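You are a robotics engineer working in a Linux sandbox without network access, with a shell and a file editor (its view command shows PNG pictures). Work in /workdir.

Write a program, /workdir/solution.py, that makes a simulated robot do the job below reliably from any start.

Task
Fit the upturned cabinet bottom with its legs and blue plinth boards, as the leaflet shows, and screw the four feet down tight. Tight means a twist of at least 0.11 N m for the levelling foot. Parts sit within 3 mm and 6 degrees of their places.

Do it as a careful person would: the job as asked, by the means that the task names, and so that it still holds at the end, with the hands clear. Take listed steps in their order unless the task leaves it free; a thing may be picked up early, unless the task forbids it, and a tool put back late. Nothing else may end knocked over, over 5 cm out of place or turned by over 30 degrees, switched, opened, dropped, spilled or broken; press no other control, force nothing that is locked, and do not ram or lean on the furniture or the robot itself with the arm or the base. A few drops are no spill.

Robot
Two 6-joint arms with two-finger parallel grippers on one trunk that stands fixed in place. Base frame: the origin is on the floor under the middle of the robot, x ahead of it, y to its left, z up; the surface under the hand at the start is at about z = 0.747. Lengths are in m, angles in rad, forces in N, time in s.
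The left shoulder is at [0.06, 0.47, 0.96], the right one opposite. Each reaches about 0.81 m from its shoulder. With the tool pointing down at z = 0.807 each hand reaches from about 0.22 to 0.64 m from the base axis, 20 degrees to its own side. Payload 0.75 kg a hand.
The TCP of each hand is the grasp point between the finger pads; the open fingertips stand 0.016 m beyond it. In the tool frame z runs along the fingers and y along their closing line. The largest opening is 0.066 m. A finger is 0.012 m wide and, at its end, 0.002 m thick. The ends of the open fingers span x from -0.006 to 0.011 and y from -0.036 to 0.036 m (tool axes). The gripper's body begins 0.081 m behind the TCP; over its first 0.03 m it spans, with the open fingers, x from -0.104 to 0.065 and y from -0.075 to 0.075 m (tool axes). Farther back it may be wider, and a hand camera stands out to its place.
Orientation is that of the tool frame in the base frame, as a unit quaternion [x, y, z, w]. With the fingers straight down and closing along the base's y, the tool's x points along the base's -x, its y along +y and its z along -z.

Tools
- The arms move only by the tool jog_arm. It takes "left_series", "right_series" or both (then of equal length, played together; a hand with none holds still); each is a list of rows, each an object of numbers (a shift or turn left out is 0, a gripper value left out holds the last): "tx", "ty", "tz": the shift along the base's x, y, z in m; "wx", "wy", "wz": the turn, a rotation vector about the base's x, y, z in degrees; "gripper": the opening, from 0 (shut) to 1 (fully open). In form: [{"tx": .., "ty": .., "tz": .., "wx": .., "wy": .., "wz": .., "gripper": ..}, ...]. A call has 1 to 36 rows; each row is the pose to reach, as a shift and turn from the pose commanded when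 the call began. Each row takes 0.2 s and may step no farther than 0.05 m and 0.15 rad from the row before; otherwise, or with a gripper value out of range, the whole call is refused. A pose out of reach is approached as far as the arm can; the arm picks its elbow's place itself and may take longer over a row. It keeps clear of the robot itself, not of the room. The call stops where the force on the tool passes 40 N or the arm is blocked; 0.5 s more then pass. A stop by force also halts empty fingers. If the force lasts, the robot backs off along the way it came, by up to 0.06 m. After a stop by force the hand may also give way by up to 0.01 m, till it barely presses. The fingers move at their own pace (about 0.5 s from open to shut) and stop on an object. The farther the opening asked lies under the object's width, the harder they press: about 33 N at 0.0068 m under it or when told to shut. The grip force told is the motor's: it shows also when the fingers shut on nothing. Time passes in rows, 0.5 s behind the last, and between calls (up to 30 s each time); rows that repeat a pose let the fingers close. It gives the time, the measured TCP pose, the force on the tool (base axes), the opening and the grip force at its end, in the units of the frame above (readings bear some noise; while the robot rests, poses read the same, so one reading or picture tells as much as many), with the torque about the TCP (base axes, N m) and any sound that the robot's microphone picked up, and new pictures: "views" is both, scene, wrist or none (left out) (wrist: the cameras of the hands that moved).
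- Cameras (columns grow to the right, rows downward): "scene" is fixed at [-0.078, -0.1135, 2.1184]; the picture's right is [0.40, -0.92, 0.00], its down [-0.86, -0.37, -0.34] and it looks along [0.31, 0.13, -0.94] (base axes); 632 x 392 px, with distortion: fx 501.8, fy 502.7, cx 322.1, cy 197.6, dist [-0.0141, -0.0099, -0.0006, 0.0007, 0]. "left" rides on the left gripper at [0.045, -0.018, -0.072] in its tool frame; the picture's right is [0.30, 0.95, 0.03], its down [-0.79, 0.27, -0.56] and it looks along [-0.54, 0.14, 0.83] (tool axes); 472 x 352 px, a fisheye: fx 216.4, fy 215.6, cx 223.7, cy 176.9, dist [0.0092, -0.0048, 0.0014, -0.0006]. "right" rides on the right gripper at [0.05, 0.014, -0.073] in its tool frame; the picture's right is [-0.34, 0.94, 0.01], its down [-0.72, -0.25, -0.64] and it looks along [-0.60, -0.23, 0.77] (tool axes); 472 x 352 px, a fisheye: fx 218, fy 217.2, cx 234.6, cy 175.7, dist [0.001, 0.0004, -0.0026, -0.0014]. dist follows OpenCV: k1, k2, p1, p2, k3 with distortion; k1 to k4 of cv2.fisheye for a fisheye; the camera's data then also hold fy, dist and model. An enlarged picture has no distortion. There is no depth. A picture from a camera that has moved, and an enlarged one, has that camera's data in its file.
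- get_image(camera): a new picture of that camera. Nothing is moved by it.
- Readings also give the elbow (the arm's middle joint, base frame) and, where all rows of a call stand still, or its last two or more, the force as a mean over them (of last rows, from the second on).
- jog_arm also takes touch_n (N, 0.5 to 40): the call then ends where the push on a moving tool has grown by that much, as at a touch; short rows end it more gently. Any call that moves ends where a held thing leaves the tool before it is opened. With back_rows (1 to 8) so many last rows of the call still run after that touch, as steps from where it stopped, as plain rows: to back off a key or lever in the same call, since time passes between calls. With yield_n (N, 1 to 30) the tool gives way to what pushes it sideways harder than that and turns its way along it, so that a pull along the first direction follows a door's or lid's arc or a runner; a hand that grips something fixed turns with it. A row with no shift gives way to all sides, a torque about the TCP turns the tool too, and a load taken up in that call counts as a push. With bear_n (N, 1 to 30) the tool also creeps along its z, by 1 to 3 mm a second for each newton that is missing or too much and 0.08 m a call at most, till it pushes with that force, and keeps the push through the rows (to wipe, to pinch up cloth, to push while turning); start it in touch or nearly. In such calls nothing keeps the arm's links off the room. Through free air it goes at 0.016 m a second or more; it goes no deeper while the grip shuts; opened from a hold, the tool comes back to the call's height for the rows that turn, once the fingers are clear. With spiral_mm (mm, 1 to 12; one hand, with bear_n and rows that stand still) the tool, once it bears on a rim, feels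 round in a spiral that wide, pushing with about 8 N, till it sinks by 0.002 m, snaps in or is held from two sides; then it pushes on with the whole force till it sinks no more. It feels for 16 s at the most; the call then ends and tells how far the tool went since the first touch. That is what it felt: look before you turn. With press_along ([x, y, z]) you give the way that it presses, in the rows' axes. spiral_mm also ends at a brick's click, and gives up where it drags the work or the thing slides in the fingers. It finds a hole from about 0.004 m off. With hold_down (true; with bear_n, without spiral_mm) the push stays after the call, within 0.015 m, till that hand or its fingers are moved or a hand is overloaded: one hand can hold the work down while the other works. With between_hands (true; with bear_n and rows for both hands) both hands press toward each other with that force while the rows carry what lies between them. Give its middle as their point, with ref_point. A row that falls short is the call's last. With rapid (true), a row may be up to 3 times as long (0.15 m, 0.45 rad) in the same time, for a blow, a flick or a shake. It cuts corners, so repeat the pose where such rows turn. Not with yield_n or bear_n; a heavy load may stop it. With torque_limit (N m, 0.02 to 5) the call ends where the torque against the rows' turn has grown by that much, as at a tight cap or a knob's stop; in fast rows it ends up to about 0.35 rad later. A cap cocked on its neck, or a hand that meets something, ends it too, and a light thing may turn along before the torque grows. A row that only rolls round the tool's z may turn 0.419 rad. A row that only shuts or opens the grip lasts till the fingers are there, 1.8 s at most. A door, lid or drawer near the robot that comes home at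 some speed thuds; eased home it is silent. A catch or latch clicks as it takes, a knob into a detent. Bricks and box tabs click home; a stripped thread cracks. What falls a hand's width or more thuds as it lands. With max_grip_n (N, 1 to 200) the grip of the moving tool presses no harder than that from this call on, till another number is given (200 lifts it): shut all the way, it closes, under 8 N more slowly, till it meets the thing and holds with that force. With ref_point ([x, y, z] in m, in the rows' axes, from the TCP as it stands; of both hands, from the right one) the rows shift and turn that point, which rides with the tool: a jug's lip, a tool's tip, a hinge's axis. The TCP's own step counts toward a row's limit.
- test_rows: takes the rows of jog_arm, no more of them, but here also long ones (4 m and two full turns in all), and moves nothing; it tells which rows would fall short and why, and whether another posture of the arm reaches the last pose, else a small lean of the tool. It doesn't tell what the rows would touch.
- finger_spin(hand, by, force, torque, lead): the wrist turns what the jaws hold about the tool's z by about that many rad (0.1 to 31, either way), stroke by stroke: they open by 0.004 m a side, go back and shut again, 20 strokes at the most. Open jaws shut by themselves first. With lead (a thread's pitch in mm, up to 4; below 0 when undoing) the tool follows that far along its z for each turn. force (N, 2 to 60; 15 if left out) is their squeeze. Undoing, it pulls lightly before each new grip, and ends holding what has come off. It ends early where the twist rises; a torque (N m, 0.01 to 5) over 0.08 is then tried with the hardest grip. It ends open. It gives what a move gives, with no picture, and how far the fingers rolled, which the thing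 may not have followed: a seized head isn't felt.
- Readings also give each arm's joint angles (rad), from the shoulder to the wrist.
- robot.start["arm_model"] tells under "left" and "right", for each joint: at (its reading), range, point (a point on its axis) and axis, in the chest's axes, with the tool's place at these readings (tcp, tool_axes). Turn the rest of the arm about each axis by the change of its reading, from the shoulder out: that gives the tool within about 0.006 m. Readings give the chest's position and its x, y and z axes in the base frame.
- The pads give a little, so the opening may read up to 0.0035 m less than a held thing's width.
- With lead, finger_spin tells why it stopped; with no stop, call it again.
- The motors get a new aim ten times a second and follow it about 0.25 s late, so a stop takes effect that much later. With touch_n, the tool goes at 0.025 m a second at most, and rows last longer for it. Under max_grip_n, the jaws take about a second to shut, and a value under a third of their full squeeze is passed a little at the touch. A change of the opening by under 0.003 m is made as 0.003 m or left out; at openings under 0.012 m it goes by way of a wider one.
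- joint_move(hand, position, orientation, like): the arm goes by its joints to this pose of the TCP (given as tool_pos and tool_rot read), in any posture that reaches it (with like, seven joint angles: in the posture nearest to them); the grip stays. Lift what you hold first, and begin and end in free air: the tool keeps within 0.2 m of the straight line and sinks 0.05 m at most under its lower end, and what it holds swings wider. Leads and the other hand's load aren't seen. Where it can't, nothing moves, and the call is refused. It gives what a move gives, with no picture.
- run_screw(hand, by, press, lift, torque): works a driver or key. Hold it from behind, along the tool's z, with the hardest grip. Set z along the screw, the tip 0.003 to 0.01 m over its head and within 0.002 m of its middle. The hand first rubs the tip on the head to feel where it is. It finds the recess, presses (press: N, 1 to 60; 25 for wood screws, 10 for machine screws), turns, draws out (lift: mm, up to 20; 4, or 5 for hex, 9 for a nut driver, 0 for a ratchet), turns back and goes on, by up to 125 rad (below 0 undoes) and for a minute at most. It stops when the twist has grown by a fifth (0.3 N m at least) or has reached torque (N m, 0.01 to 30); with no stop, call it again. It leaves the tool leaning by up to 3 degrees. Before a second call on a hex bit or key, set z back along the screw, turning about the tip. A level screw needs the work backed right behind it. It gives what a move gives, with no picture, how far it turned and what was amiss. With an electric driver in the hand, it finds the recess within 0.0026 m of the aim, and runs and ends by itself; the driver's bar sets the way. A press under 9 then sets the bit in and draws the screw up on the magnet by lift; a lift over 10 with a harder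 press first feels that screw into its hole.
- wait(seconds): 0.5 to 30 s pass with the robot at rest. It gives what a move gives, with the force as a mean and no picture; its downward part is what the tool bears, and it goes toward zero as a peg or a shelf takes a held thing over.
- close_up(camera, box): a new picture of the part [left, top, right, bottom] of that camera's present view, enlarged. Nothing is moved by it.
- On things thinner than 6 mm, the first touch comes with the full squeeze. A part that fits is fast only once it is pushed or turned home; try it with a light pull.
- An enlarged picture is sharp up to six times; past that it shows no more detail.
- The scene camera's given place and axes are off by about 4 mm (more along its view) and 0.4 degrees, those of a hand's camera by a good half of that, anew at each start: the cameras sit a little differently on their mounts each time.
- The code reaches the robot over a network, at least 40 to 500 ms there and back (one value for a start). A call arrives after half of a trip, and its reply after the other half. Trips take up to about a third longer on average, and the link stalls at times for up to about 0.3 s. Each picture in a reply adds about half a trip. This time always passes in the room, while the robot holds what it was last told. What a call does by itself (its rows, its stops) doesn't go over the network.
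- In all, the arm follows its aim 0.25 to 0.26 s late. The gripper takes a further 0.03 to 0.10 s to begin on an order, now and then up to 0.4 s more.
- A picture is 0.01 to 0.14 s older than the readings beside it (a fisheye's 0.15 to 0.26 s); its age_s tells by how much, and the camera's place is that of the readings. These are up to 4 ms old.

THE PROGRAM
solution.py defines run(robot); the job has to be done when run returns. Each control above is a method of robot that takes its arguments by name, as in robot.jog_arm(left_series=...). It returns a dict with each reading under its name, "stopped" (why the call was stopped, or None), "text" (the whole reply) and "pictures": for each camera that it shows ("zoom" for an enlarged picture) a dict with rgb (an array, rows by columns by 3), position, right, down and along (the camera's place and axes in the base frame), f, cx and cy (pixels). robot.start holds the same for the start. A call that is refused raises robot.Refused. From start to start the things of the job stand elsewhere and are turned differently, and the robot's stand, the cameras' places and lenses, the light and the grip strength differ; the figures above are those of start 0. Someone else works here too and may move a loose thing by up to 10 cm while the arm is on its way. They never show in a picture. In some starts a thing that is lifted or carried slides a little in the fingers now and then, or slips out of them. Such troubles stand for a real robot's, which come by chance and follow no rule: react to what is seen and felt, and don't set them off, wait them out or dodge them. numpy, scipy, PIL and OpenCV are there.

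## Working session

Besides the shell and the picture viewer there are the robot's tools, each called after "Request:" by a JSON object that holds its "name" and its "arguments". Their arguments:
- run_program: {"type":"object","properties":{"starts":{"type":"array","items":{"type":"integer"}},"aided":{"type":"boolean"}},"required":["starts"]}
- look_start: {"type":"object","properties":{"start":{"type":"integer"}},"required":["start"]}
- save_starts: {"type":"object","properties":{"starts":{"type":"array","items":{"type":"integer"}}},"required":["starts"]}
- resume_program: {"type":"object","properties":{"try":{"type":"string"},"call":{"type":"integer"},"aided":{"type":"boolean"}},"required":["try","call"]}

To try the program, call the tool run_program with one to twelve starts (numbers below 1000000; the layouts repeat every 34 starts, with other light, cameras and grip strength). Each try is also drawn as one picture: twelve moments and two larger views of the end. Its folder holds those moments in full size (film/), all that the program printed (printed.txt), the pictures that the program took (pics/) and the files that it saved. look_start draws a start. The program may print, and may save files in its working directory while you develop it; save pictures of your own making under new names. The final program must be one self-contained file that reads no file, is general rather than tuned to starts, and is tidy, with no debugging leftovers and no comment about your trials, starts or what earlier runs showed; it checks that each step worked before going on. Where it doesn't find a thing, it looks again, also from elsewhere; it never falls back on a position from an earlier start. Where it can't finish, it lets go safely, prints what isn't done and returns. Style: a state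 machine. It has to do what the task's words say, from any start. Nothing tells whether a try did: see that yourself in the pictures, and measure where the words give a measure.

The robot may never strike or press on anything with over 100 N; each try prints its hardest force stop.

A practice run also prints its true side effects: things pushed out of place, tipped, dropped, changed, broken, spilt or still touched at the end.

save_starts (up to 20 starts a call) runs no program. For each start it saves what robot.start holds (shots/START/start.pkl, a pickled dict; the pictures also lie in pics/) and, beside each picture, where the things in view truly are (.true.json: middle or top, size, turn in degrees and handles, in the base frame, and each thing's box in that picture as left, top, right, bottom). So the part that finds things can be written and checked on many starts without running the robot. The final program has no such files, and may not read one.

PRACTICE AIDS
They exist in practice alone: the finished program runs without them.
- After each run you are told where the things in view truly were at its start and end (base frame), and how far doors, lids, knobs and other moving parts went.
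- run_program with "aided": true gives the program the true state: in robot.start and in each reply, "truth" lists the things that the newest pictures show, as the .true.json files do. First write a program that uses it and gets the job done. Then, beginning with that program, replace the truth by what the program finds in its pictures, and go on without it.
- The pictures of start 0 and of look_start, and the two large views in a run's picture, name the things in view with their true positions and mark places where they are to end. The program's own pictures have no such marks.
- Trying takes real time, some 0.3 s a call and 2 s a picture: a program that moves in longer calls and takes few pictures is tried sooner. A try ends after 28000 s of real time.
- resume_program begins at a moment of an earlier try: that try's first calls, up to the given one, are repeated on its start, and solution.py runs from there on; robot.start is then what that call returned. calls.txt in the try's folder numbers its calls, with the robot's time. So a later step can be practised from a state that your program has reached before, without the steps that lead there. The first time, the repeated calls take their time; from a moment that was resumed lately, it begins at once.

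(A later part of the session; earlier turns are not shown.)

```bash
cd /workdir && wc -l src/*.py dev.py off.py && cat solution.py && cat src/a_geom.py src/b_shapes.py
```

```text
   170 src/a_geom.py
   199 src/b_shapes.py
   241 src/c_vision.py
   150 src/d_kin.py
   248 src/e_arm.py
   194 src/f_plan.py
   230 src/g_find.py
   139 src/h_kit.py
   577 src/i_job.py
   124 dev.py
    30 off.py
  2302 total
import sys; sys.path.insert(0,'/workdir')
from dev import *
def run(robot):
    drive(robot,ck='028_start7/ck579.pkl',stall=900)
import functools
import itertools

import cv2
import numpy as np
from scipy.spatial.transform import Rotation

MM = 1e-3
DEG = np.pi / 180
X, Y, Z = np.eye(3)


# ---------------------------------------------------------------- geometry

def rot(vector):
    return Rotation.from_rotvec(vector).as_matrix()


def rotvec(matrix):
    return Rotation.from_matrix(matrix).as_rotvec()


def norm(v):
    return np.sqrt(np.einsum('...i,...i', v, v))


def unit(v):
    return v / (norm(v)[..., None] + 1e-12)


def pose(R=np.eye(3), t=(0, 0, 0)):
    """Rigid transform(s) as 4 x 4 matrices."""
    R, t = np.asarray(R, float), np.asarray(t, float)
    T = np.zeros(np.broadcast_shapes(R.shape[:-2], t.shape[:-1]) + (4, 4))
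    T[..., :3, :3], T[..., :3, 3], T[..., 3, 3] = R, t, 1
    return T


def shift(t):
    return pose(t=t)


def turn(vector):
    return pose(rot(vector))


def inv(T):
    R = np.swapaxes(T[..., :3, :3], -1, -2)
    return pose(R, -(R @ T[..., :3, 3:])[..., 0])


def apply(T, points):
    return points @ np.swapaxes(T[..., :3, :3], -1, -2) + T[..., None, :3, 3]


def at(T, point):
    return T[..., :3, :3] @ np.asarray(point, float) + T[..., :3, 3]


def nudge(T, step, pivot=None):
    """T shifted by step[:3] and turned by step[3:] about the pivot (world axes)."""
    step = np.asarray(step, float)
    pivot = T[..., :3, 3] if pivot is None else pivot
    Q = rot(step[..., 3:])
    arm = (Q @ (T[..., :3, 3] - pivot)[..., None])[..., 0]
    return pose(Q @ T[..., :3, :3], pivot + arm + step[..., :3])


def gap(A, B, pivot=None):
    """The step for which nudge(A, step, pivot) is B."""
    pivot = A[..., :3, 3] if pivot is None else pivot
    D = B @ inv(A)
    moved = (D[..., :3, :3] @ pivot[..., None])[..., 0] + D[..., :3, 3]
    return np.concatenate([moved - pivot, rotvec(D[..., :3, :3])], -1)


def covariance(shifts, turns, axes=np.eye(3)):
    """Of a step with these standard deviations along and about the given axes."""
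    root = np.kron(np.eye(2), axes) * np.r_[np.broadcast_to(shifts, 3), np.broadcast_to(turns, 3)]
    return root @ root.T


def angle_between(a, b):
    return np.arccos(np.clip((unit(a) * unit(b)).sum(-1), -1, 1))


def align(a, b):
    """The smallest rotation vector that turns direction a into b."""
    return unit(np.cross(a, b)) * angle_between(a, b)


def heading(v):
    return np.arctan2(v[..., 1], v[..., 0])


def wrap(angle, period=2 * np.pi):
    return (angle + period / 2) % period - period / 2


def all_ways(count):
    """Directions spread evenly over the sphere."""
    i = np.arange(count) + 0.5
    z, a = 1 - 2 * i / count, i * np.pi * (3 - 5 ** 0.5)
    return np.c_[np.sqrt(1 - z * z) * np.cos(a), np.sqrt(1 - z * z) * np.sin(a), z]


class Solids:
    """Boxes and upright cylinders, each given by a pose and half sizes."""

    def __init__(self, T=(), half=(), is_round=()):
        self.T = np.reshape(np.asarray(T, float), (-1, 4, 4))
        self.half = np.reshape(np.asarray(half, float), (-1, 3))
        self.is_round = np.asarray(is_round, bool)

    @staticmethod
    def box(low, high, is_round=False):
        low, high = np.asarray(low, float), np.asarray(high, float)
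        return Solids(shift((low + high) / 2), abs(high - low) / 2, [is_round])

    def __add__(self, other):
        return Solids(np.r_[self.T, other.T], np.r_[self.half, other.half],
                      np.r_[self.is_round, other.is_round])

    def __len__(self):
        return len(self.half)

    def moved(self, T):
        return Solids(T @ self.T, self.half, self.is_round)

    def scaled(self, k):
        return Solids(pose(self.T[:, :3, :3], self.T[:, :3, 3] * k), self.half * k, self.is_round)

    def near(self, point, radius):
        keep = self.distances(np.reshape(point, (1, 3)))[:, 0] < radius
        return Solids(self.T[keep], self.half[keep], self.is_round[keep])

    def distances(self, points):
        """Signed distance of every point from every solid."""
        p = apply(inv(self.T), points)
        d = abs(p) - self.half[:, None]
        r = self.is_round
        d[r, :, 0] = np.hypot(p[r, :, 0], p[r, :, 1]) - self.half[r, :1]
        d[r, :, 1] = -1
        return norm(np.maximum(d, 0)) + np.minimum(d.max(-1), 0)

    def distance(self, points):
        if not len(self):
            return np.ones(points.shape[:-1])
        return self.distances(points.reshape(-1, 3)).min(0).reshape(points.shape[:-1])

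    def hide(self, eye, points):
        """Which of the points lie behind a solid, as seen from the eye."""
        if not len(self):
            return np.zeros(len(points), bool)
        back = inv(self.T)
        e = apply(back, eye[None])
        d = apply(back, points) - e
        d[abs(d) < 1e-9] = 1e-9
        h = self.half[:, None]
        a, b = (-h - e) / d, (h - e) / d
        enter, leave = np.minimum(a, b), np.maximum(a, b)
        r = self.is_round
        if r.any():
            dd = (d[r, :, :2] ** 2).sum(-1)
            mid = -(d[r, :, :2] * e[r, :, :2]).sum(-1) / dd
            disc = mid ** 2 - ((e[r, :, :2] ** 2).sum(-1) - h[r, :, 0] ** 2) / dd
            root = np.where(disc > 0, np.sqrt(abs(disc)), -1)
            enter[r, :, :2], leave[r, :, :2] = (mid - root)[..., None], (mid + root)[..., None]
        enter, leave = enter.max(-1), leave.min(-1)
        return ((enter < leave) & (leave > 0) & (enter < 1)).any(0)


# ---------------------------------------------------------------- models of the kit

DARK, GREY, BLUE, PLY, WHITE, ANY = range(6)

# The kit's proportions in millimetres. Its true size is measured at run time.
DIM = dict(
    panel_x=135.15, panel_y=88.2, panel_z=16.0, leg_x=75.0, leg_y=38.15, dowel_x=16.0, hole_r=3.93,
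    flange_x=22.95, flange_y=19.98, flange_z=3.8, cup=16.8, cup_in=13.46, cup_z=26.0, floor_z=4.0,
    dowel_r=3.6, dowel_z=10.0,
    leg=12.88, leg_z=69.85, bore_r=8.3,
    foot_r=21.03, lobe=0.62, foot_z=11.8, disc_r=14.73, stem_r=7.0, stem_z=14.1,
    long_x=126.75, board=5.98, board_z=69.7, groove_x=112.1, groove=6.5, groove_y=2.1,
    collar_y=30.08, collar=17.18, collar_in=13.91, collar_low=37.9, collar_high=49.6,
    short_x=64.95)
LOBES = 14

# The turns about its x axis, in degrees, with which a part lies on level ground when it doesn't stand.
LYING = dict(socket=(-98, -30, 30, 98, 180), leg=(90, 180), foot=(45, 90, 180), long=(-44, 90), short=(90,))


class Shape:
    """A rigid model: its solids, points along its edges and points on its faces.

    An edge row holds point, tangent, the normals of the two faces and whether it
    only shows as an outline. A face row holds point, normal and material."""

    def __init__(self, solids=Solids(), edges=np.zeros((0, 13)), faces=np.zeros((0, 7))):
        self.solids, self.edges, self.faces = solids, edges, faces

    def __add__(self, other):
        return Shape(self.solids + other.solids, np.r_[self.edges, other.edges],
                     np.r_[self.faces, other.faces])

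    def moved(self, T):
        edges, faces = self.edges.copy(), self.faces.copy()
        for rows, count in ((edges, 4), (faces, 2)):
            for i in range(count):
                rows[:, 3 * i:3 * i + 3] = rows[:, 3 * i:3 * i + 3] @ T[:3, :3].T
            rows[:, :3] += T[:3, 3]
        return Shape(self.solids.moved(T), edges, faces)

    def scaled(self, k):
        edges, faces = self.edges.copy(), self.faces.copy()
        edges[:, :3] *= k
        faces[:, :3] *= k
        return Shape(self.solids.scaled(k), edges, faces)

    def fused(self):
        """Without the edges and faces that vanish where the solids meet."""
        p, a, b = self.edges[:, :3], self.edges[:, 6:9], self.edges[:, 9:12]
        filled = [self.solids.distance(p + 0.2 * (i * a + j * b)) < 0
                  for i, j in ((1, 1), (1, -1), (-1, 1))]
        square = abs(a).max(1) * abs(b).max(1) - abs((a * b).sum(1)) > 0.999
        keep = ~square | ~np.any(filled, 0)
        free = self.solids.distance(self.faces[:, :3] + 0.3 * self.faces[:, 3:6]) > 0
        return Shape(self.solids, self.edges[keep], self.faces[free])

    def middle(self):
        return (self.faces[:, :3].min(0) + self.faces[:, :3].max(0)) / 2

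    def flip(self):
        """The turn that swaps top and bottom."""
        return nudge(pose(), np.r_[0, 0, 0, np.pi * X], self.middle)

    def points(self):
        return np.r_[self.edges[:, :3], self.faces[:, :3]]

    def corners(self):
        return self.points[np.unique((self.points @ all_ways(60).T).argmax(0))]


def rows_of(*columns):
    count = len(columns[0])
    return np.hstack([np.broadcast_to(np.asarray(c, float), (count, np.shape(c)[-1] if np.ndim(c) else 1))
                      for c in columns])


def spaced(a, b, pitch):
    n = max(1, round(abs(b - a) / pitch))
    return a + (b - a) * (np.arange(n) + 0.5) / n


def block(low, high, paint, pitch=2.3):
    """A box; paint gives one material, or those of its -x, +x, -y, +y, -z and +z faces."""
    ends = np.sort([low, high], 0).T
    paint = np.broadcast_to(paint, 6)
    axes = np.eye(3)
    edges, faces = [], []
    for i, j, k in ((0, 1, 2), (1, 2, 0), (2, 0, 1)):
        for a, b in itertools.product((0, 1), repeat=2):
            p = np.outer(spaced(*ends[i], pitch), axes[i]) + ends[j, a] * axes[j] + ends[k, b] * axes[k]
            edges.append(rows_of(p, axes[i], (2 * a - 1) * axes[j], (2 * b - 1) * axes[k], 0))
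        for a in (0, 1):
            p = np.array([ends[i, a] * axes[i] + u * axes[j] + v * axes[k]
                          for u in spaced(*ends[j], 2.4 * pitch) for v in spaced(*ends[k], 2.4 * pitch)])
            faces.append(rows_of(p, (2 * a - 1) * axes[i], paint[2 * i + a]))
    return Shape(Solids.box(low, high), np.vstack(edges), np.vstack(faces))


def frame(centre, outer, inner, z0, z1, paint):
    """Four walls round a square opening."""
    walls = Shape()
    for s in (-1, 1):
        walls += block((s * inner, -outer, z0), (s * outer, outer, z1), paint)
        walls += block((-inner, s * inner, z0), (inner, s * outer, z1), paint)
    return walls.moved(shift(centre))


def outline(radius, count):
    """Points, tangents and outward normals of a closed curve round the z axis."""
    a = (np.arange(count) + 0.5) * 2 * np.pi / count

    def curve(t):
        return np.c_[np.cos(t), np.sin(t), 0 * t] * np.reshape(radius(t) if callable(radius) else radius, (-1, 1))
    tangent = unit(curve(a + 1e-4) - curve(a - 1e-4))
    return curve(a), tangent, np.cross(tangent, Z)


def circle(radius, z, count=24):
    """The edge of a hole or of a patch in a face that looks up."""
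    p, tangent, _ = outline(radius, count)
    return Shape(edges=rows_of(p + z * Z, tangent, Z, Z, 0))


def patch(radii, z, normal, paint):
    p = np.vstack([outline(r, max(3, round(1.3 * r)))[0] for r in radii])
    return Shape(faces=rows_of(p + z * Z, normal, paint))


def drum(radius, core, z0, z1, count, rims):
    """The dark side of a cylinder, with a rim at the ends named in rims (-1, 1)."""
    p, tangent, normal = outline(radius, count)
    edges = [rows_of(p + (z1 if s > 0 else z0) * Z, tangent, normal, s * Z, 0) for s in rims]
    before, after = unit(normal + np.roll(normal, 1, 0)), unit(normal + np.roll(normal, -1, 0))
    edges += [rows_of(p + z * Z, Z, before, after, 1) for z in spaced(z0, z1, 2.3)]
    faces = [rows_of(p[::3] + z * Z, normal[::3], DARK) for z in spaced(z0, z1, 6)]
    return Shape(Solids.box((-core, -core, z0), (core, core, z1), True), np.vstack(edges), np.vstack(faces))


def build_shapes(d):
    """All parts in millimetres, each with its origin on the face that it sits on."""
    panel = block((-d['panel_x'], -d['panel_y'], -d['panel_z']), (d['panel_x'], d['panel_y'], 0),
                  [ANY] * 5 + [WHITE], 4)
    panel.edges = panel.edges[panel.edges[:, 2] > -0.01]
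    for i, j, k in itertools.product((-1, 1), repeat=3):
        panel += circle(d['hole_r'], 0, 16).moved(shift((i * d['leg_x'] + k * d['dowel_x'], j * d['leg_y'], 0)))

    socket = block((-d['flange_x'], -d['flange_y'], 0), (d['flange_x'], d['flange_y'], d['flange_z']), DARK)
    socket = (socket + frame((0, 0, 0), d['cup'], d['cup_in'], d['flange_z'], d['cup_z'], DARK)).fused()
    for s in (-1, 1):
        dowel = drum(d['dowel_r'], d['dowel_r'], -d['dowel_z'] + 2, 0, 18, ())
        socket += (dowel + patch([1], -d['dowel_z'], -Z, DARK)).moved(shift(s * d['dowel_x'] * X))

    leg = block((-d['leg'], -d['leg'], 0), (d['leg'], d['leg'], d['leg_z']), GREY)
    leg.faces = leg.faces[(leg.faces[:, 5] < 0.5) | (norm(leg.faces[:, :2]) > d['bore_r'] + 2)]
    leg += circle(d['bore_r'], d['leg_z']) + patch([2, 4, 5], d['leg_z'], Z, DARK)

    foot = drum(lambda a: d['foot_r'] + d['lobe'] * np.cos(LOBES * a), d['foot_r'] - d['lobe'],
                0, d['foot_z'], 6 * LOBES, (-1, 1))
    foot += drum(d['stem_r'], d['stem_r'], -d['stem_z'], 0, 24, (-1,)) + circle(d['disc_r'], d['foot_z'], 40)
    foot += patch([3, 7, 11], d['foot_z'], Z, GREY) + patch([16], d['foot_z'], Z, DARK)
    foot += patch([11, 16], 0, -Z, DARK) + patch([4], -d['stem_z'], -Z, DARK)

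    t, top, paint = d['board'], d['board_z'], [PLY, PLY, BLUE, ANY, PLY, PLY]
    near, far = d['groove_x'] - d['groove'], d['groove_x'] + d['groove']
    long = block((-d['long_x'], -t, 0), (d['long_x'], d['groove_y'], top), paint, 4)
    for x0, x1 in ((-d['long_x'], -far), (-near, near), (far, d['long_x'])):
        long += block((x0, d['groove_y'], 0), (x1, t, top), paint, 4)
    for s in (-1, 1):
        x, y = s * d['leg_x'], d['collar_y']
        long += frame((x, y, 0), d['collar'], d['collar_in'], d['collar_low'], d['collar_high'], DARK)
        long += block((x - d['collar'], t, d['collar_low']), (x + d['collar'], y - d['collar'], d['collar_high']), DARK)

    short = block((-d['short_x'], -t, 0), (d['short_x'], t, top), [PLY, PLY, BLUE, BLUE, PLY, PLY], 3)
    return dict(panel=panel, socket=socket, leg=leg, foot=foot, long=long.fused(), short=short)


MAT_Z, TABLE_Z = -16, -27.5

# Where the kit board holds a part that doesn't stand well: in the tray's pockets and between the rails.
NESTS = dict(socket=[(x, 144, -5) for x in range(-120, 121, 15)],
             foot=[(-199.5, y, 1.5) for y in (-63.5, 2.5, 68.5, 134.5)] + [(x, 144, -2) for x in range(-120, 121, 40)])


def kit_fittings():
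    """The kit board with its trays and pegs, in the panel's frame (+y toward the robot)."""
    boxes = [(-380, 380, -140, 190, MAT_Z), (-135, 135, -88, 88, 0),
             (-144, 144, 127, 135, -5), (-144, 144, 153, 161, -5),
             (-221, -179, -86, 162, -2), (-288, -256, -89, 160, 2)]
    boxes += [(i * 110, i * 146, j * 63, j * 99, -2) for i in (-1, 1) for j in (-1, 1)]
    boxes += [(x - 4, x + 4, y - 8, y + 8, 8) for x in (-329, -350) for y in (135, 66, -25, -94)]
    boxes += [(x - 5, x + 5, y - 8, y + 8, 16) for x in (212, 232, 302, 322) for y in (130, -65)]
    return sum((Solids.box((x0, y0, TABLE_Z), (x1, y1, top)) for x0, x1, y0, y1, top in boxes), Solids())
```

```bash
cd /workdir && cat src/f_plan.py
```

```text
# ---------------------------------------------------------------- room to move, grasps and regrasps

FULL_TURN = np.arange(0, 360, 4) * DEG


class Terrain:
    """A map of heights that tells how far points are from whatever stands on the table."""

    CELL = 1.5 * MM
    CORNER = np.array([0.05, -0.75])
    RADII = np.array([0, 1, 2, 3, 4, 6, 8, 11]) * CELL

    def __init__(self, solids, ground):
        self.height = np.full((620, 1100), ground, np.float32)
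        for T, half, is_round in zip(solids.T, solids.half, solids.is_round):
            extent = abs(T[:2, :3]) @ half
            low, high = self._cells(T[:2, 3] - extent), self._cells(T[:2, 3] + extent) + 1
            window = self.height[low[0]:high[0], low[1]:high[1]]
            xy = (np.stack(np.indices(window.shape), -1) + low) * self.CELL + self.CORNER
            p, up = (xy - T[:2, 3]) @ T[:2, :3], np.where(abs(T[2, :3]) < 1e-6, 1e-6, T[2, :3])
            a, b = (-half - 0.3 * MM - p) / up, (half + 0.3 * MM - p) / up
            top = np.maximum(a, b).min(-1)
            hit = np.minimum(a, b).max(-1) < top
            if is_round and abs(up[2]) > 0.98:
                hit &= norm(p[..., :2]) < half[0] + MM
            np.maximum(window, np.where(hit, top + T[2, 3], 0), out=window, casting='unsafe')
        sizes = np.rint(2 * self.RADII / self.CELL).astype(int) + 1
        self.grown = np.stack([cv2.dilate(self.height, cv2.getStructuringElement(cv2.MORPH_ELLIPSE, (n, n)))
                               for n in sizes], -1)

    def _cells(self, xy):
        return np.clip(np.rint((xy - self.CORNER) / self.CELL).astype(int), 0, np.array(self.height.shape) - 1)

    def heights(self, points):
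        ij = self._cells(points[..., :2])
        return self.grown[ij[..., 0], ij[..., 1]]

    def clearance(self, points):
        above = points[..., 2:].astype(np.float32) - self.heights(points)
        beside = np.sqrt((np.maximum(above, 0) ** 2 + self.RADII.astype(np.float32) ** 2).min(-1))
        return np.where(above[..., 0] < 0, above[..., 0], beside)


def hand_points(width):
    """Points on the fingers and the gripper's body, and the room that each of them needs."""
    points = []
    for z in np.array([16, 10, 3, -5, -14, -24, -35, -47, -60, -75]) * MM:
        x0, x1, thick = finger_section(max(z, -60 * MM))
        points += [(x, side * (width / 2 + y), z) for x in (x0, (x0 + x1) / 2, x1)
                   for y in (0, thick) for side in (-1, 1)]
    for x0, x1, y, z0, z1 in np.array([(-35, 35, 75, -111, -81), (-104, -35, 35, -150, -81),
                                       (35, 68, 33, -111, -59), (-38, 38, 38, -230, -150)]) * MM:
        xs, ys = (np.linspace(a, b, int((b - a) / 0.017) + 2) for a, b in ((x0, x1), (-y, y)))
        points += [(a, b, z1) for a in xs for b in ys]
        points += [(a, b, z0) for a in (x0, x1) for b in (-y, 0, y)]
    points = np.array(points)
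    return points, np.interp(-points[:, 2], [-0.016, 0.03, 0.07], [1.0 * MM, 2.0 * MM, 5 * MM])


def way_in(T):
    """The steepest way down that lies in the plane of the finger pads."""
    return unit(T[2, 1] * T[:3, 1] - Z)


class Grasps:
    """The ways to hold one kind of part: the tool's poses in the part's frame, and their costs."""

    def __init__(self, kind, shape, k):
        d, pad = DIM, np.array([2, 0, 12] if kind == 'foot' else [3, 0, 7]) * MM
        if kind == 'socket':
            width, axes, spots = 2 * d['cup'], (X, Y), [((0, 0, 17.5), 0)]
        elif kind == 'leg':
            width, axes, spots = 2 * d['leg'], (X, Y), [((0, 0, 54), 0), ((0, 0, 38), 0.5), ((0, 0, 17), 0.8)]
        elif kind == 'foot':
            width, spots = 2 * d['foot_r'], [((0, 0, 6), 0)]
            axes = [rot(i * np.pi / 12 * Z) @ X for i in range(12)]
        else:
            offsets = (0, 15, 30) if kind == 'short' else (0, 20, 40, 75, 105)
            width, axes = 2 * d['board'], (Y,)
            spots = [((s * x, 0, 53), (x / 45) ** 2) for x in offsets for s in ((-1, 1) if x else (1,))]
        self.width = width * k * MM
        self.opening = min(self.width + 16 * MM, FULL_OPEN)
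        poses, costs = [], []
        leans = np.arange(-180, 180, 7.5) if kind in ('socket', 'leg', 'foot') else np.arange(-60, 61, 7.5)
        for (spot, cost), axis, side, lean in itertools.product(spots, axes, (-1, 1), leans):
            R = np.c_[np.cross(side * axis, -Z), side * axis, -Z] @ rot(lean * DEG * Y)
            for shallow in range(1 + (abs(lean) > dict(socket=50, leg=25, foot=115).get(kind, 180))):
                poses.append(pose(R, np.array(spot) * k * MM - R @ (pad + shallow * 4.5 * MM * Z)))
                costs.append(cost + shallow)
        poses = np.array(poses)
        clear = shape.solids.distance(apply(poses, hand_points(self.width + 3 * MM)[0])).min(1) > 0.5 * MM
        self.poses, self.costs = poses[clear], np.array(costs)[clear]


def pose_costs(arm, tools, terrain, opening, rise=0.05):
    """How awkward it is for an arm to bring its open hand to each of these poses from so far above."""
    shape, tools = tools.shape[:-2], tools.reshape(-1, 4, 4)
    costs = np.full(len(tools), np.inf)
    lean = np.arccos(np.clip(-tools[:, 2, 2], -1, 1))
    index = np.flatnonzero((lean < 62 * DEG) & (abs(tools[:, 2, 1]) < 0.8)
                           & (norm(arm.chain.wrist(tools) - arm.chain.shoulder) < arm.chain.reach + 0.03))
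    if not len(index):
        return costs.reshape(shape)
    readings = arm.calibration.reading_for(tools[index], rounds=1)
    slack = np.minimum(arm.chain.slack(readings), arm.chain.slack(shift(rise * Z) @ readings) + 3 * MM)
    spin = arm.chain.angles(readings)[:, 5]
    index, spin, slack = index[slack > 0], spin[slack > 0], slack[slack > 0]
    points, needs = hand_points(opening)
    room = np.concatenate([np.zeros(0)] + [(terrain.clearance(apply(tools[index[i:i + 2000]], points)) - needs).min(1)
                                           for i in range(0, len(index), 2000)])
    costs[index] = np.where(room < 0, np.inf, (lean[index] / (30 * DEG)) ** 2 + 0.03 * spin ** 2
                            + 2 * np.maximum(1 - room / (4 * MM), 0) ** 2 + 2 * np.maximum(1 - slack / 0.015, 0) ** 2)
    return costs.reshape(shape)


class Move:
    """One arm takes a part with this grasp and puts it at the goal; final tells a place from a stop on the way.

    A grasp with a skew doesn't meet the part's faces squarely, so the part may turn in it."""

    def __init__(self, cost, arm, grasp, opening, goal, final, skew=0.0):
        self.cost, self.arm, self.grasp, self.opening = cost, arm, grasp, opening
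        self.goal, self.final, self.skew = goal, final, skew


def cost_table(arms, grasps, poses, terrain, opening, rise=0.05):
    """A row of costs for each pose of a part, with a column for each arm and grasp."""
    tools = poses[:, None] @ grasps.poses
    return np.hstack([pose_costs(arm, tools, terrain, opening, rise) + grasps.costs / 2 for arm in arms])


def onward_costs(ends, between, tolls):
    """For each stop, arm and grasp: the cost of getting a part to a goal once it is put down so.

    ends and between are the cost tables of the goals and of the stops."""
    remaining = np.full(len(between), np.inf)
    for _ in range(4):
        by_grasp = np.r_[ends, between + remaining[:, None]].min(0)
        remaining = (between + by_grasp).min(1) + tolls
    return between + remaining[:, None]


def sweep(T, axis, angles):
    """The poses that T passes in turning clockwise about the upright line through a point."""
    return nudge(T, np.outer(angles, np.r_[0, 0, 0, -Z]), axis)


def run_lengths(good):
    """For each place round a circle: how many good places follow one another from there on."""
    return np.cumprod([np.roll(good, -i, 0) for i in range(len(good))], 0).sum(0)


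def stroke_lengths(arm, tools, terrain, opening):
    """For each pose of a sweep: through how many of the poses the hand can turn on from there."""
    return run_lengths(np.isfinite(pose_costs(arm, tools, terrain, opening, 0.035)) & (arm.slack(tools) > 4 * MM))


def plan_stroke(arms, grasps, T, seat, terrain):
    """The grasp from which a foot that stands in its leg can be turned farthest."""
    moves, seat = [], pose(rot(heading(T[:3, 0]) * Z), seat[:3, 3])
    for arm, grasp in itertools.product(arms, grasps.poses[(grasps.poses[:, 0, 1] > 0.999) & (grasps.poses[:, 2, 2] < -0.5)]):
        tools = sweep(seat @ grasp, seat[:3, 3], FULL_TURN)
        lengths = stroke_lengths(arm, tools, terrain, grasps.opening)
        cost = (1 + (np.arccos(min(1, -grasp[2, 2])) / (40 * DEG)) ** 2) / lengths.max() if lengths.max() > 5 else np.inf
        moves.append(Move(cost, arm, inv(pose(T[:3, :3], seat[:3, 3])) @ tools[lengths.argmax()],
                          grasps.opening, seat, True))
    return min(moves, key=lambda move: move.cost)


def resting_places(kind, shape, P, k, terrain, tilt):
    """Free places where a part can be put down with this tilt, and the cost of using each."""
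    def spread_out(places, turns=12):
        spins = turn(np.outer(np.arange(turns) * 2 * np.pi / turns, Z))
        return (P @ shift(np.array(places) * k * MM)[:, None] @ spins).reshape(-1, 4, 4)
    places = list(itertools.product(range(-360, 361, 16), (-116, -60, -20, 0, 20, 60, 110, 145, 176), (0, MAT_Z)))
    grounds = spread_out(places + TRAY_LANDS * (kind == 'foot' and tilt > 0))
    R, points = rot(tilt * DEG * X), thin(shape.points, 120)
    turned = shape.points @ R.T
    low = turned[:, 2].min()
    sole = thin(shape.points[turned[:, 2] < low + 2.5 * MM], 16)
    poses = grounds @ pose(R, -(turned.min(0) + turned.max(0)) / 2 * [1, 1, 0] - low * Z)
    ground, body = grounds[:, 2, 3:], apply(poses, points)
    free = (terrain.heights(body)[..., 4] < np.maximum(body[..., 2] - 4 * MM, ground + MM)).all(1)
    borne = (terrain.heights(apply(poses, 1.3 * sole - 0.3 * sole.mean(0)))[..., 0] > ground - MM).all(1)
    poses = poses[free & borne]
    costs = np.full(len(poses), 4.0 if tilt else 3.0 + 3 * (kind in NESTS))
    if kind in NESTS and not tilt:
        nests = spread_out(NESTS[kind], 2 if kind == 'socket' else 8)
        nests = nests[(terrain.heights(apply(nests, points))[..., 4] < nests[:, 2, 3:] + 3 * MM).all(1)]
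        poses, costs = np.r_[poses, nests], np.r_[costs, np.full(len(nests), 3.0)]
    order = np.argsort(norm(poses[:, :2, 3] - [0.33, 0]) + np.random.default_rng(0).uniform(0, 0.25, len(poses)) + 0.05 * costs)
    return poses[order[:160]], costs[order[:160]]
```

```bash
cd /workdir && sed -n 1,300p src/i_job.py
```

```text
# ---------------------------------------------------------------- the job

# Arm, point looked at (mm on the panel), distance, and turn of the view against the panel.
STATIONS = (('left', 60, 110, 0.28, -45), ('left', 240, 80, 0.38, 10), ('left', 340, 30, 0.36, -85),
            ('right', -20, 60, 0.32, 0), ('right', -220, 60, 0.36, 0), ('right', -320, -10, 0.34, 80))
SAFE_HEIGHT = 0.115
HOVER = 0.04
GOOD_FIT = 0.55
THREAD_PITCH = 3 * MM
TWIST = 0.17
TIME_LIMIT = 6000

# The pushes in newtons with which a part is tried in its place, and then sent home.
PUSHES = dict(socket=(8, 22, 30), leg=(8, 22, 30), long=(5, 9, 15, 24), short=(3.5, 4.5, 8, 14), foot=(4,))


class Job:
    """The state machine: each state is a method that returns the next one."""

    def __init__(self, robot):
        self.arms = {side: Arm(robot, side) for side in ('left', 'right')}
        self.arms['left'].other, self.arms['right'].other = self.arms['right'], self.arms['left']
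        self.kit = Kit()
        self.arm = self.arms['left']
        self.level = 0.9
        self.sightings = []
        self.surveys = self.reviews = self.faults = 0
        self.slot = self.part = self.move = self.spot = None
        self.rng = np.random.default_rng(1)

    # ---- moving

    def use(self, arm):
        """Makes this arm the working one, and parks the other over its own side."""
        other = self.arm = arm.other
        park = pose(rot(0.5 * np.sign(other.chain.shoulder[1]) * Z) @ DOWN,
                    other.chain.shoulder * [1, 1.2, 1] + [0.2, 0, 0.16])
        if norm(gap(other.T, park)[:3]) > 0.05:
            self.travel(park)
        self.arm = arm

    def travel(self, T, width=None):
        """Goes to a pose over all that stands on the table; tells whether it got there."""
        arm, riders = self.arm, hand_points(FULL_OPEN)[0]
        if arm.held is not None:
            riders = np.r_[riders, apply(inv(arm.T) @ arm.carried, self.shape.corners)]
        return not arm.swing(T, riders, self.level, width)['stopped']

    def withdraw(self, distance=HOVER):
        return not self.arm.line(shift(-distance * way_in(self.arm.T)) @ self.arm.T, 0.008)['stopped']

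    def hover(self, goal, height, tries=3):
        """Holds the carried part over a goal."""
        self.arm.poise(self.arm.tool_for(shift(height * Z) @ goal), point=self.tip, within=1.1 * MM, tries=tries)

    def press(self, goal, force, step, stop=-4 * MM):
        """Pushes the carried part down to so far over a goal; tells how high it ends."""
        self.arm.push(self.arm.tool_for(shift(stop * Z) @ goal), self.tip, force, step)
        return self.offset(goal)[2]

    def offset(self, goal):
        return gap(goal, self.arm.carried, at(goal, self.leads.mean(0)))

    @property
    def leads(self):
        return self.slot.leads * self.kit.k * MM

    @property
    def depth(self):
        return self.slot.depth * self.kit.k * MM

    @property
    def tip(self):
        """The carried part's leading point in the tool's frame."""
        return at(inv(self.arm.T) @ self.arm.carried, self.leads.mean(0))

    @property
    def shape(self):
        return self.kit.shapes[self.part.kind]

    @property
    def grasps(self):
        return self.kit.grasps(self.part.kind)

    @property
    def holding(self):
        return -5 * MM < self.arm.width - self.grasps.width < (15 if self.move.skew else 2.5) * MM

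    # ---- seeing

    def sight_panel(self, view, fit):
        """Keeps a view of the panel for the calibration, if the fit is a good one."""
        if fit.score < 0.7 or fit.count < 120:
            return False
        T = fit.T if fit.T[1, 0] > 0 else fit.T @ turn(np.pi * Z)
        self.sightings.append((view, inv(T) @ view.T, self.kit.k, fit.noise()))
        self.calibrate(T if len(self.sightings) == 1 else self.kit.P)
        return True

    def calibrate(self, guess):
        """Finds the panel's pose and the kit's scale that suit all sightings best, and both arms' errors."""
        def surprises(x):
            P, found, last = pose(rot(x[3] * Z), x[:3]), [[(x[4] - 0.96) / 0.04]], {}
            for arm in self.arms.values():
                arm.calibration.reset()
            for view, camera, k, noise in self.sightings:
                calibration, q = view.arm.calibration, view.arm.chain.angles(view.reading)
                calibration.moved(q - last.get(view.arm, q))
                last[view.arm] = q
                measured = P @ pose(camera[:3, :3], camera[:3, 3] * x[4] / k)
                found.append(calibration.update(view.reading, measured, noise, P[:3, 3]))
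                view.T = calibration.camera(view.reading)
            return np.concatenate(found)
        x = np.r_[guess[:3, 3], heading(guess[:3, 0]), self.kit.k]
        for _ in range(2):
            now = surprises(x)
            slope = np.array([surprises(x + step) - now for step in 1e-4 * np.eye(5)]).T / 1e-4
            x = x - np.linalg.lstsq(slope, now, rcond=None)[0]
        surprises(x)
        self.kit.settle(pose(rot(x[3] * Z), x[:3]), x[4])
        self.level = x[2] + SAFE_HEIGHT

    def fix(self, views, others, work=None):
        """Corrects the working arm's calibration by where its camera sees the work."""
        arm, P, work = self.arm, self.kit.P, work or self.kit.work()
        pivot = at(P, work.middle)
        doubt = 2 * arm.calibration.doubt(arm.reading, pivot) + covariance(0.5 * MM, 0.002)
        fit = search(work, P, views, doubt, others, tries=3000, keep=3)
        if fit.score < 0.5 and fit.count > 150:
            wide = search(work, P, views, doubt + SLIDE, others, tries=30000)
            if wide.score > max(fit.score + 0.12, 0.55):
                fit = wide
                for each in self.arms.values():
                    each.calibration.loosen()
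        if fit.score < 0.45 or fit.count < 80:
            return False
        arm.calibration.update(arm.reading, P @ inv(fit.T) @ arm.camera, fit.noise(), pivot)
        for view in views:
            view.T = arm.camera
        return True

    def fit_part(self, T, views, spread, others=Solids(), tries=6000):
        """The fit of the present part round a pose. A foot is round, so its turn is kept as it was."""
        if self.part.kind != 'foot':
            return search(self.shape, T, views, spread, others, tries)
        fit = search(self.shape, T, views, spread + covariance(0, [0, 0, 0.2], T[:3, :3]), others, tries)
        fit.T = fit.T @ turn((T[:3, 2] @ gap(fit.T, T)[3:]) * Z)
        return fit

    def locate(self, views, spread):
        """The fit of the present part where it lies. A socket looks much the same after a quarter turn."""
        part, others = self.part, self.kit.solids(self.part).near(self.part.T[:3, 3], 0.15)
        fit = self.fit_part(part.T, views, spread, others)
        if part.kind == 'socket':
            turned = self.fit_part(part.T @ turn(np.pi / 2 * Z), views, spread, others)
            return turned if turned.score > fit.score + 0.06 else fit
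        return fit

    def check_hand(self):
        """Sees how the part sits in the hand, and the hand over the work; gives the closer view."""
        arm = self.arm
        whole = arm.look()
        close = arm.zoom(np.r_[apply(self.move.goal, self.shape.corners), apply(arm.carried, self.shape.corners)], 40)
        spread = covariance([4 * MM, 1.0 * MM, 5 * MM], [0.02, 0.07, 0.02], arm.T[:3, :3])
        fit = self.fit_part(arm.carried, [close], spread)
        if fit.score < GOOD_FIT:
            fit = max(fit, self.fit_part(arm.carried, [close], 8 * spread, tries=40000), key=lambda f: f.score)
        if fit.score > 0.45:
            arm.held = inv(arm.camera) @ fit.T
        self.fix([whole, close], self.shape.solids.moved(arm.carried) + self.kit.loose_solids(self.part))
        return close

    def sight_opening(self, view):
        """The goal, moved as far as the parts that it goes into sit off their places."""
        kit, goal = self.kit, self.move.goal
        points = apply(shift(self.depth * Z) @ goal, self.leads)
        shifts = np.zeros_like(points)
        for i, mate in enumerate(map(kit.mate, points)):
            if mate:
                home = kit.homes(mate)[0]
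                others = kit.work(mate).solids.moved(kit.P) + self.shape.solids.moved(self.arm.carried)
                sway = 2.5 if self.slot.kind == 'foot' else 1.0
                play = covariance([0.7 * MM * sway, 0.7 * MM * sway, 0.2 * MM], [0.005 * sway ** 2] * 2 + [0.01])
                fit = refine(kit.shapes[mate.kind], home, [view], play, others, (4 * sway, 3 * sway, 2 * sway, 2, 1.5))
                shifts[i] = (at(fit.T @ inv(home), points[i]) - points[i]) * [1, 1, 0] * (fit.score > 0.5)
        arms = points - points.mean(0)
        yaw = np.cross(arms, shifts).sum(0) / ((arms ** 2).sum() + 1e-9)
        return nudge(goal, np.r_[shifts.mean(0), yaw], points.mean(0))

    def peek(self):
        """Sights the opening from aside, since a foot in the hand hides its leg."""
        self.hover(shift(-0.03 * unit(self.arm.T[:3, 0] * [1, 1, 0])) @ self.move.goal, self.depth + 0.016, tries=1)
        return self.sight_opening(self.check_hand())

    def feel_rim(self, opening):
        """The height at which a foot's stem stands on its leg, beside the bore."""
        beside = shift(8 * MM * self.kit.P[:3, 0]) @ opening
        self.hover(beside, self.depth + 4.5 * MM, tries=2)
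        height = self.press(beside, PUSHES['foot'][0], 3.5 * MM, self.depth - 5 * MM)
        self.arm.relax()
        return height

    def scan(self, views, spot=None, radius=0.0):
        """Adds the missing parts that these views show."""
        kit = self.kit
        scout = Scout(kit, views, spot, radius)
        fitted = [kit.shapes[s.kind].solids.moved(kit.homes(s)[0]) for s in kit.slots if s.done]
        scout.explain(sum(fitted, kit.loose_solids()))
        kit.loose += scout.find(kit.missing())

    def let_down(self):
        self.kit.letdowns.append((self.part.kind, self.kit.middle(self.part), self.part.T @ self.move.grasp))

    def lose(self, spot):
        """Gives up what was known of the present part, and looks for it round a spot."""
        self.kit.loose.remove(self.part)
        self.arm.held, self.spot = None, spot
        return self.inspect

    # ---- planning

    def slot_costs(self, costs):
        """A foot's place counts only where the hand can go on to turn it."""
        if self.slot.kind != 'foot':
            return costs
        lengths = run_lengths(np.isfinite(costs))
        return costs + np.where(lengths > 2, 6 / np.maximum(lengths, 1), np.inf)

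    def stops(self, part, terrain, lying):
        kit = self.kit
        tilts = (0,) + LYING[part.kind] * (lying and part.kind in ('socket', 'leg', 'foot'))
        places = [resting_places(part.kind, kit.shapes[part.kind], kit.P, kit.k, terrain, tilt) for tilt in tilts]
        stops, tolls = map(np.concatenate, zip(*places))
        if part.kind in ('leg', 'foot'):
            roll = heading(part.T[2]) - np.pi / 2
            stops = stops @ turn((wrap(roll, np.pi / (12 if part.kind == 'foot' else 2)) - roll) * Z)
        return stops, tolls

    def first_move(self, part, terrain, poses, onward, goals, margin=16 * MM, skew=0.0):
        """The cheapest move to one of these poses, of which the first so many are goals."""
        kit, arms, grasps = self.kit, list(self.arms.values()), self.kit.grasps(part.kind)
        opening, squared = min(grasps.width + margin, FULL_OPEN), nudge(part.T, np.r_[0, 0, 0, skew * Z], kit.middle(part))
        costs = onward + cost_table(arms, grasps, squared[None], terrain, opening) + np.tile(kit.shunning(squared @ grasps.poses), 2)
        costs += max(0, 4 - part.evidence) - (part is self.part) + 2 * (opening < grasps.opening)
        if skew:
            costs += 2 + abs(skew) * (3 + 15 * angle_between(poses[:, 2:3, :3], part.T[2, :3]))
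            costs[:goals] = np.inf
        i, arm, j = np.unravel_index(costs.argmin(), (len(poses), len(arms), len(grasps.poses)))
        twist = inv(part.T) @ squared
        return Move(costs.min(), arms[arm], twist @ grasps.poses[j], opening, poses[i] @ inv(twist), i < goals, skew)

    def plan(self, part, effort):
        """The first move of the cheapest way to the slot: at effort 0 straight there, at 1 also by way of
        places where the part stands, at 2 also by those where it lies, and with cramped or skew grasps."""
        kit, arms = self.kit, list(self.arms.values())
        grasps, terrain, goals = kit.grasps(part.kind), kit.terrain(part), kit.homes(self.slot)
        if kit.started(self.slot, part):
            goals = goals[[norm(gap(goals, part.T)[:, 3:]).argmin()]]
            if part.kind == 'foot':
                return plan_stroke(arms, grasps, part.T, goals[0], terrain)
        poses = goals
        onward = 1.5 * self.slot_costs(cost_table(arms, grasps, goals, terrain, grasps.width + 9 * MM, self.slot.rise * MM))
        if effort:
            stops, tolls = self.stops(part, terrain, effort > 1)
            between = cost_table(arms, grasps, stops, terrain, grasps.opening)
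            poses, onward = np.r_[goals, stops], np.r_[onward, onward_costs(onward, between, tolls)]
        manners = [(16, 0)] + [(9, 0), (20, -15), (20, 15), (24, -30), (24, 30), (24, 45)] * (effort > 1)
        return min((self.first_move(part, terrain, poses, onward, len(goals), margin * MM, skew * DEG)
                    for margin, skew in manners), key=lambda move: move.cost)

    # ---- states

    def gauge(self):
        """Measures how each camera sits on its hand, if need be against other backgrounds."""
        for arm in self.arms.values():
            arm.grip(FULL_OPEN)
            for yaw in (0.6, -0.6, 1.2, 0):
                if arm.gauge():
                    break
                self.use(arm)
                self.travel(arm.vantage(np.array([0.4, arm.chain.shoulder[1] / 3, 0.775]), 0.36, yaw))
        return self.seek_panel

    def seek_panel(self):
        for side, x, y in (('left', 0.45, 0.1), ('left', 0.58, 0.1), ('left', 0.45, 0.3), ('right', 0.45, -0.1)):
            self.use(self.arms[side])
            self.travel(self.arm.vantage(np.array([x, y, 0.775]), 0.38, 0), FULL_OPEN)
            view = self.arm.look()
            if self.sight_panel(view, find_panel(view, self.kit.shapes['panel'], 0.775)):
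                return self.survey
        return self.finish

    def survey(self):
        """Looks over the whole kit; the first time it also calibrates, later it looks from other places."""
        kit, first = self.kit, self.surveys == 0
        views = [s[0] for s in self.sightings if first]
        for side, *station in STATIONS:
            x, y, distance, yaw = station + (not first) * self.rng.normal(size=4) * [50, 60, 0.02, 30]
```

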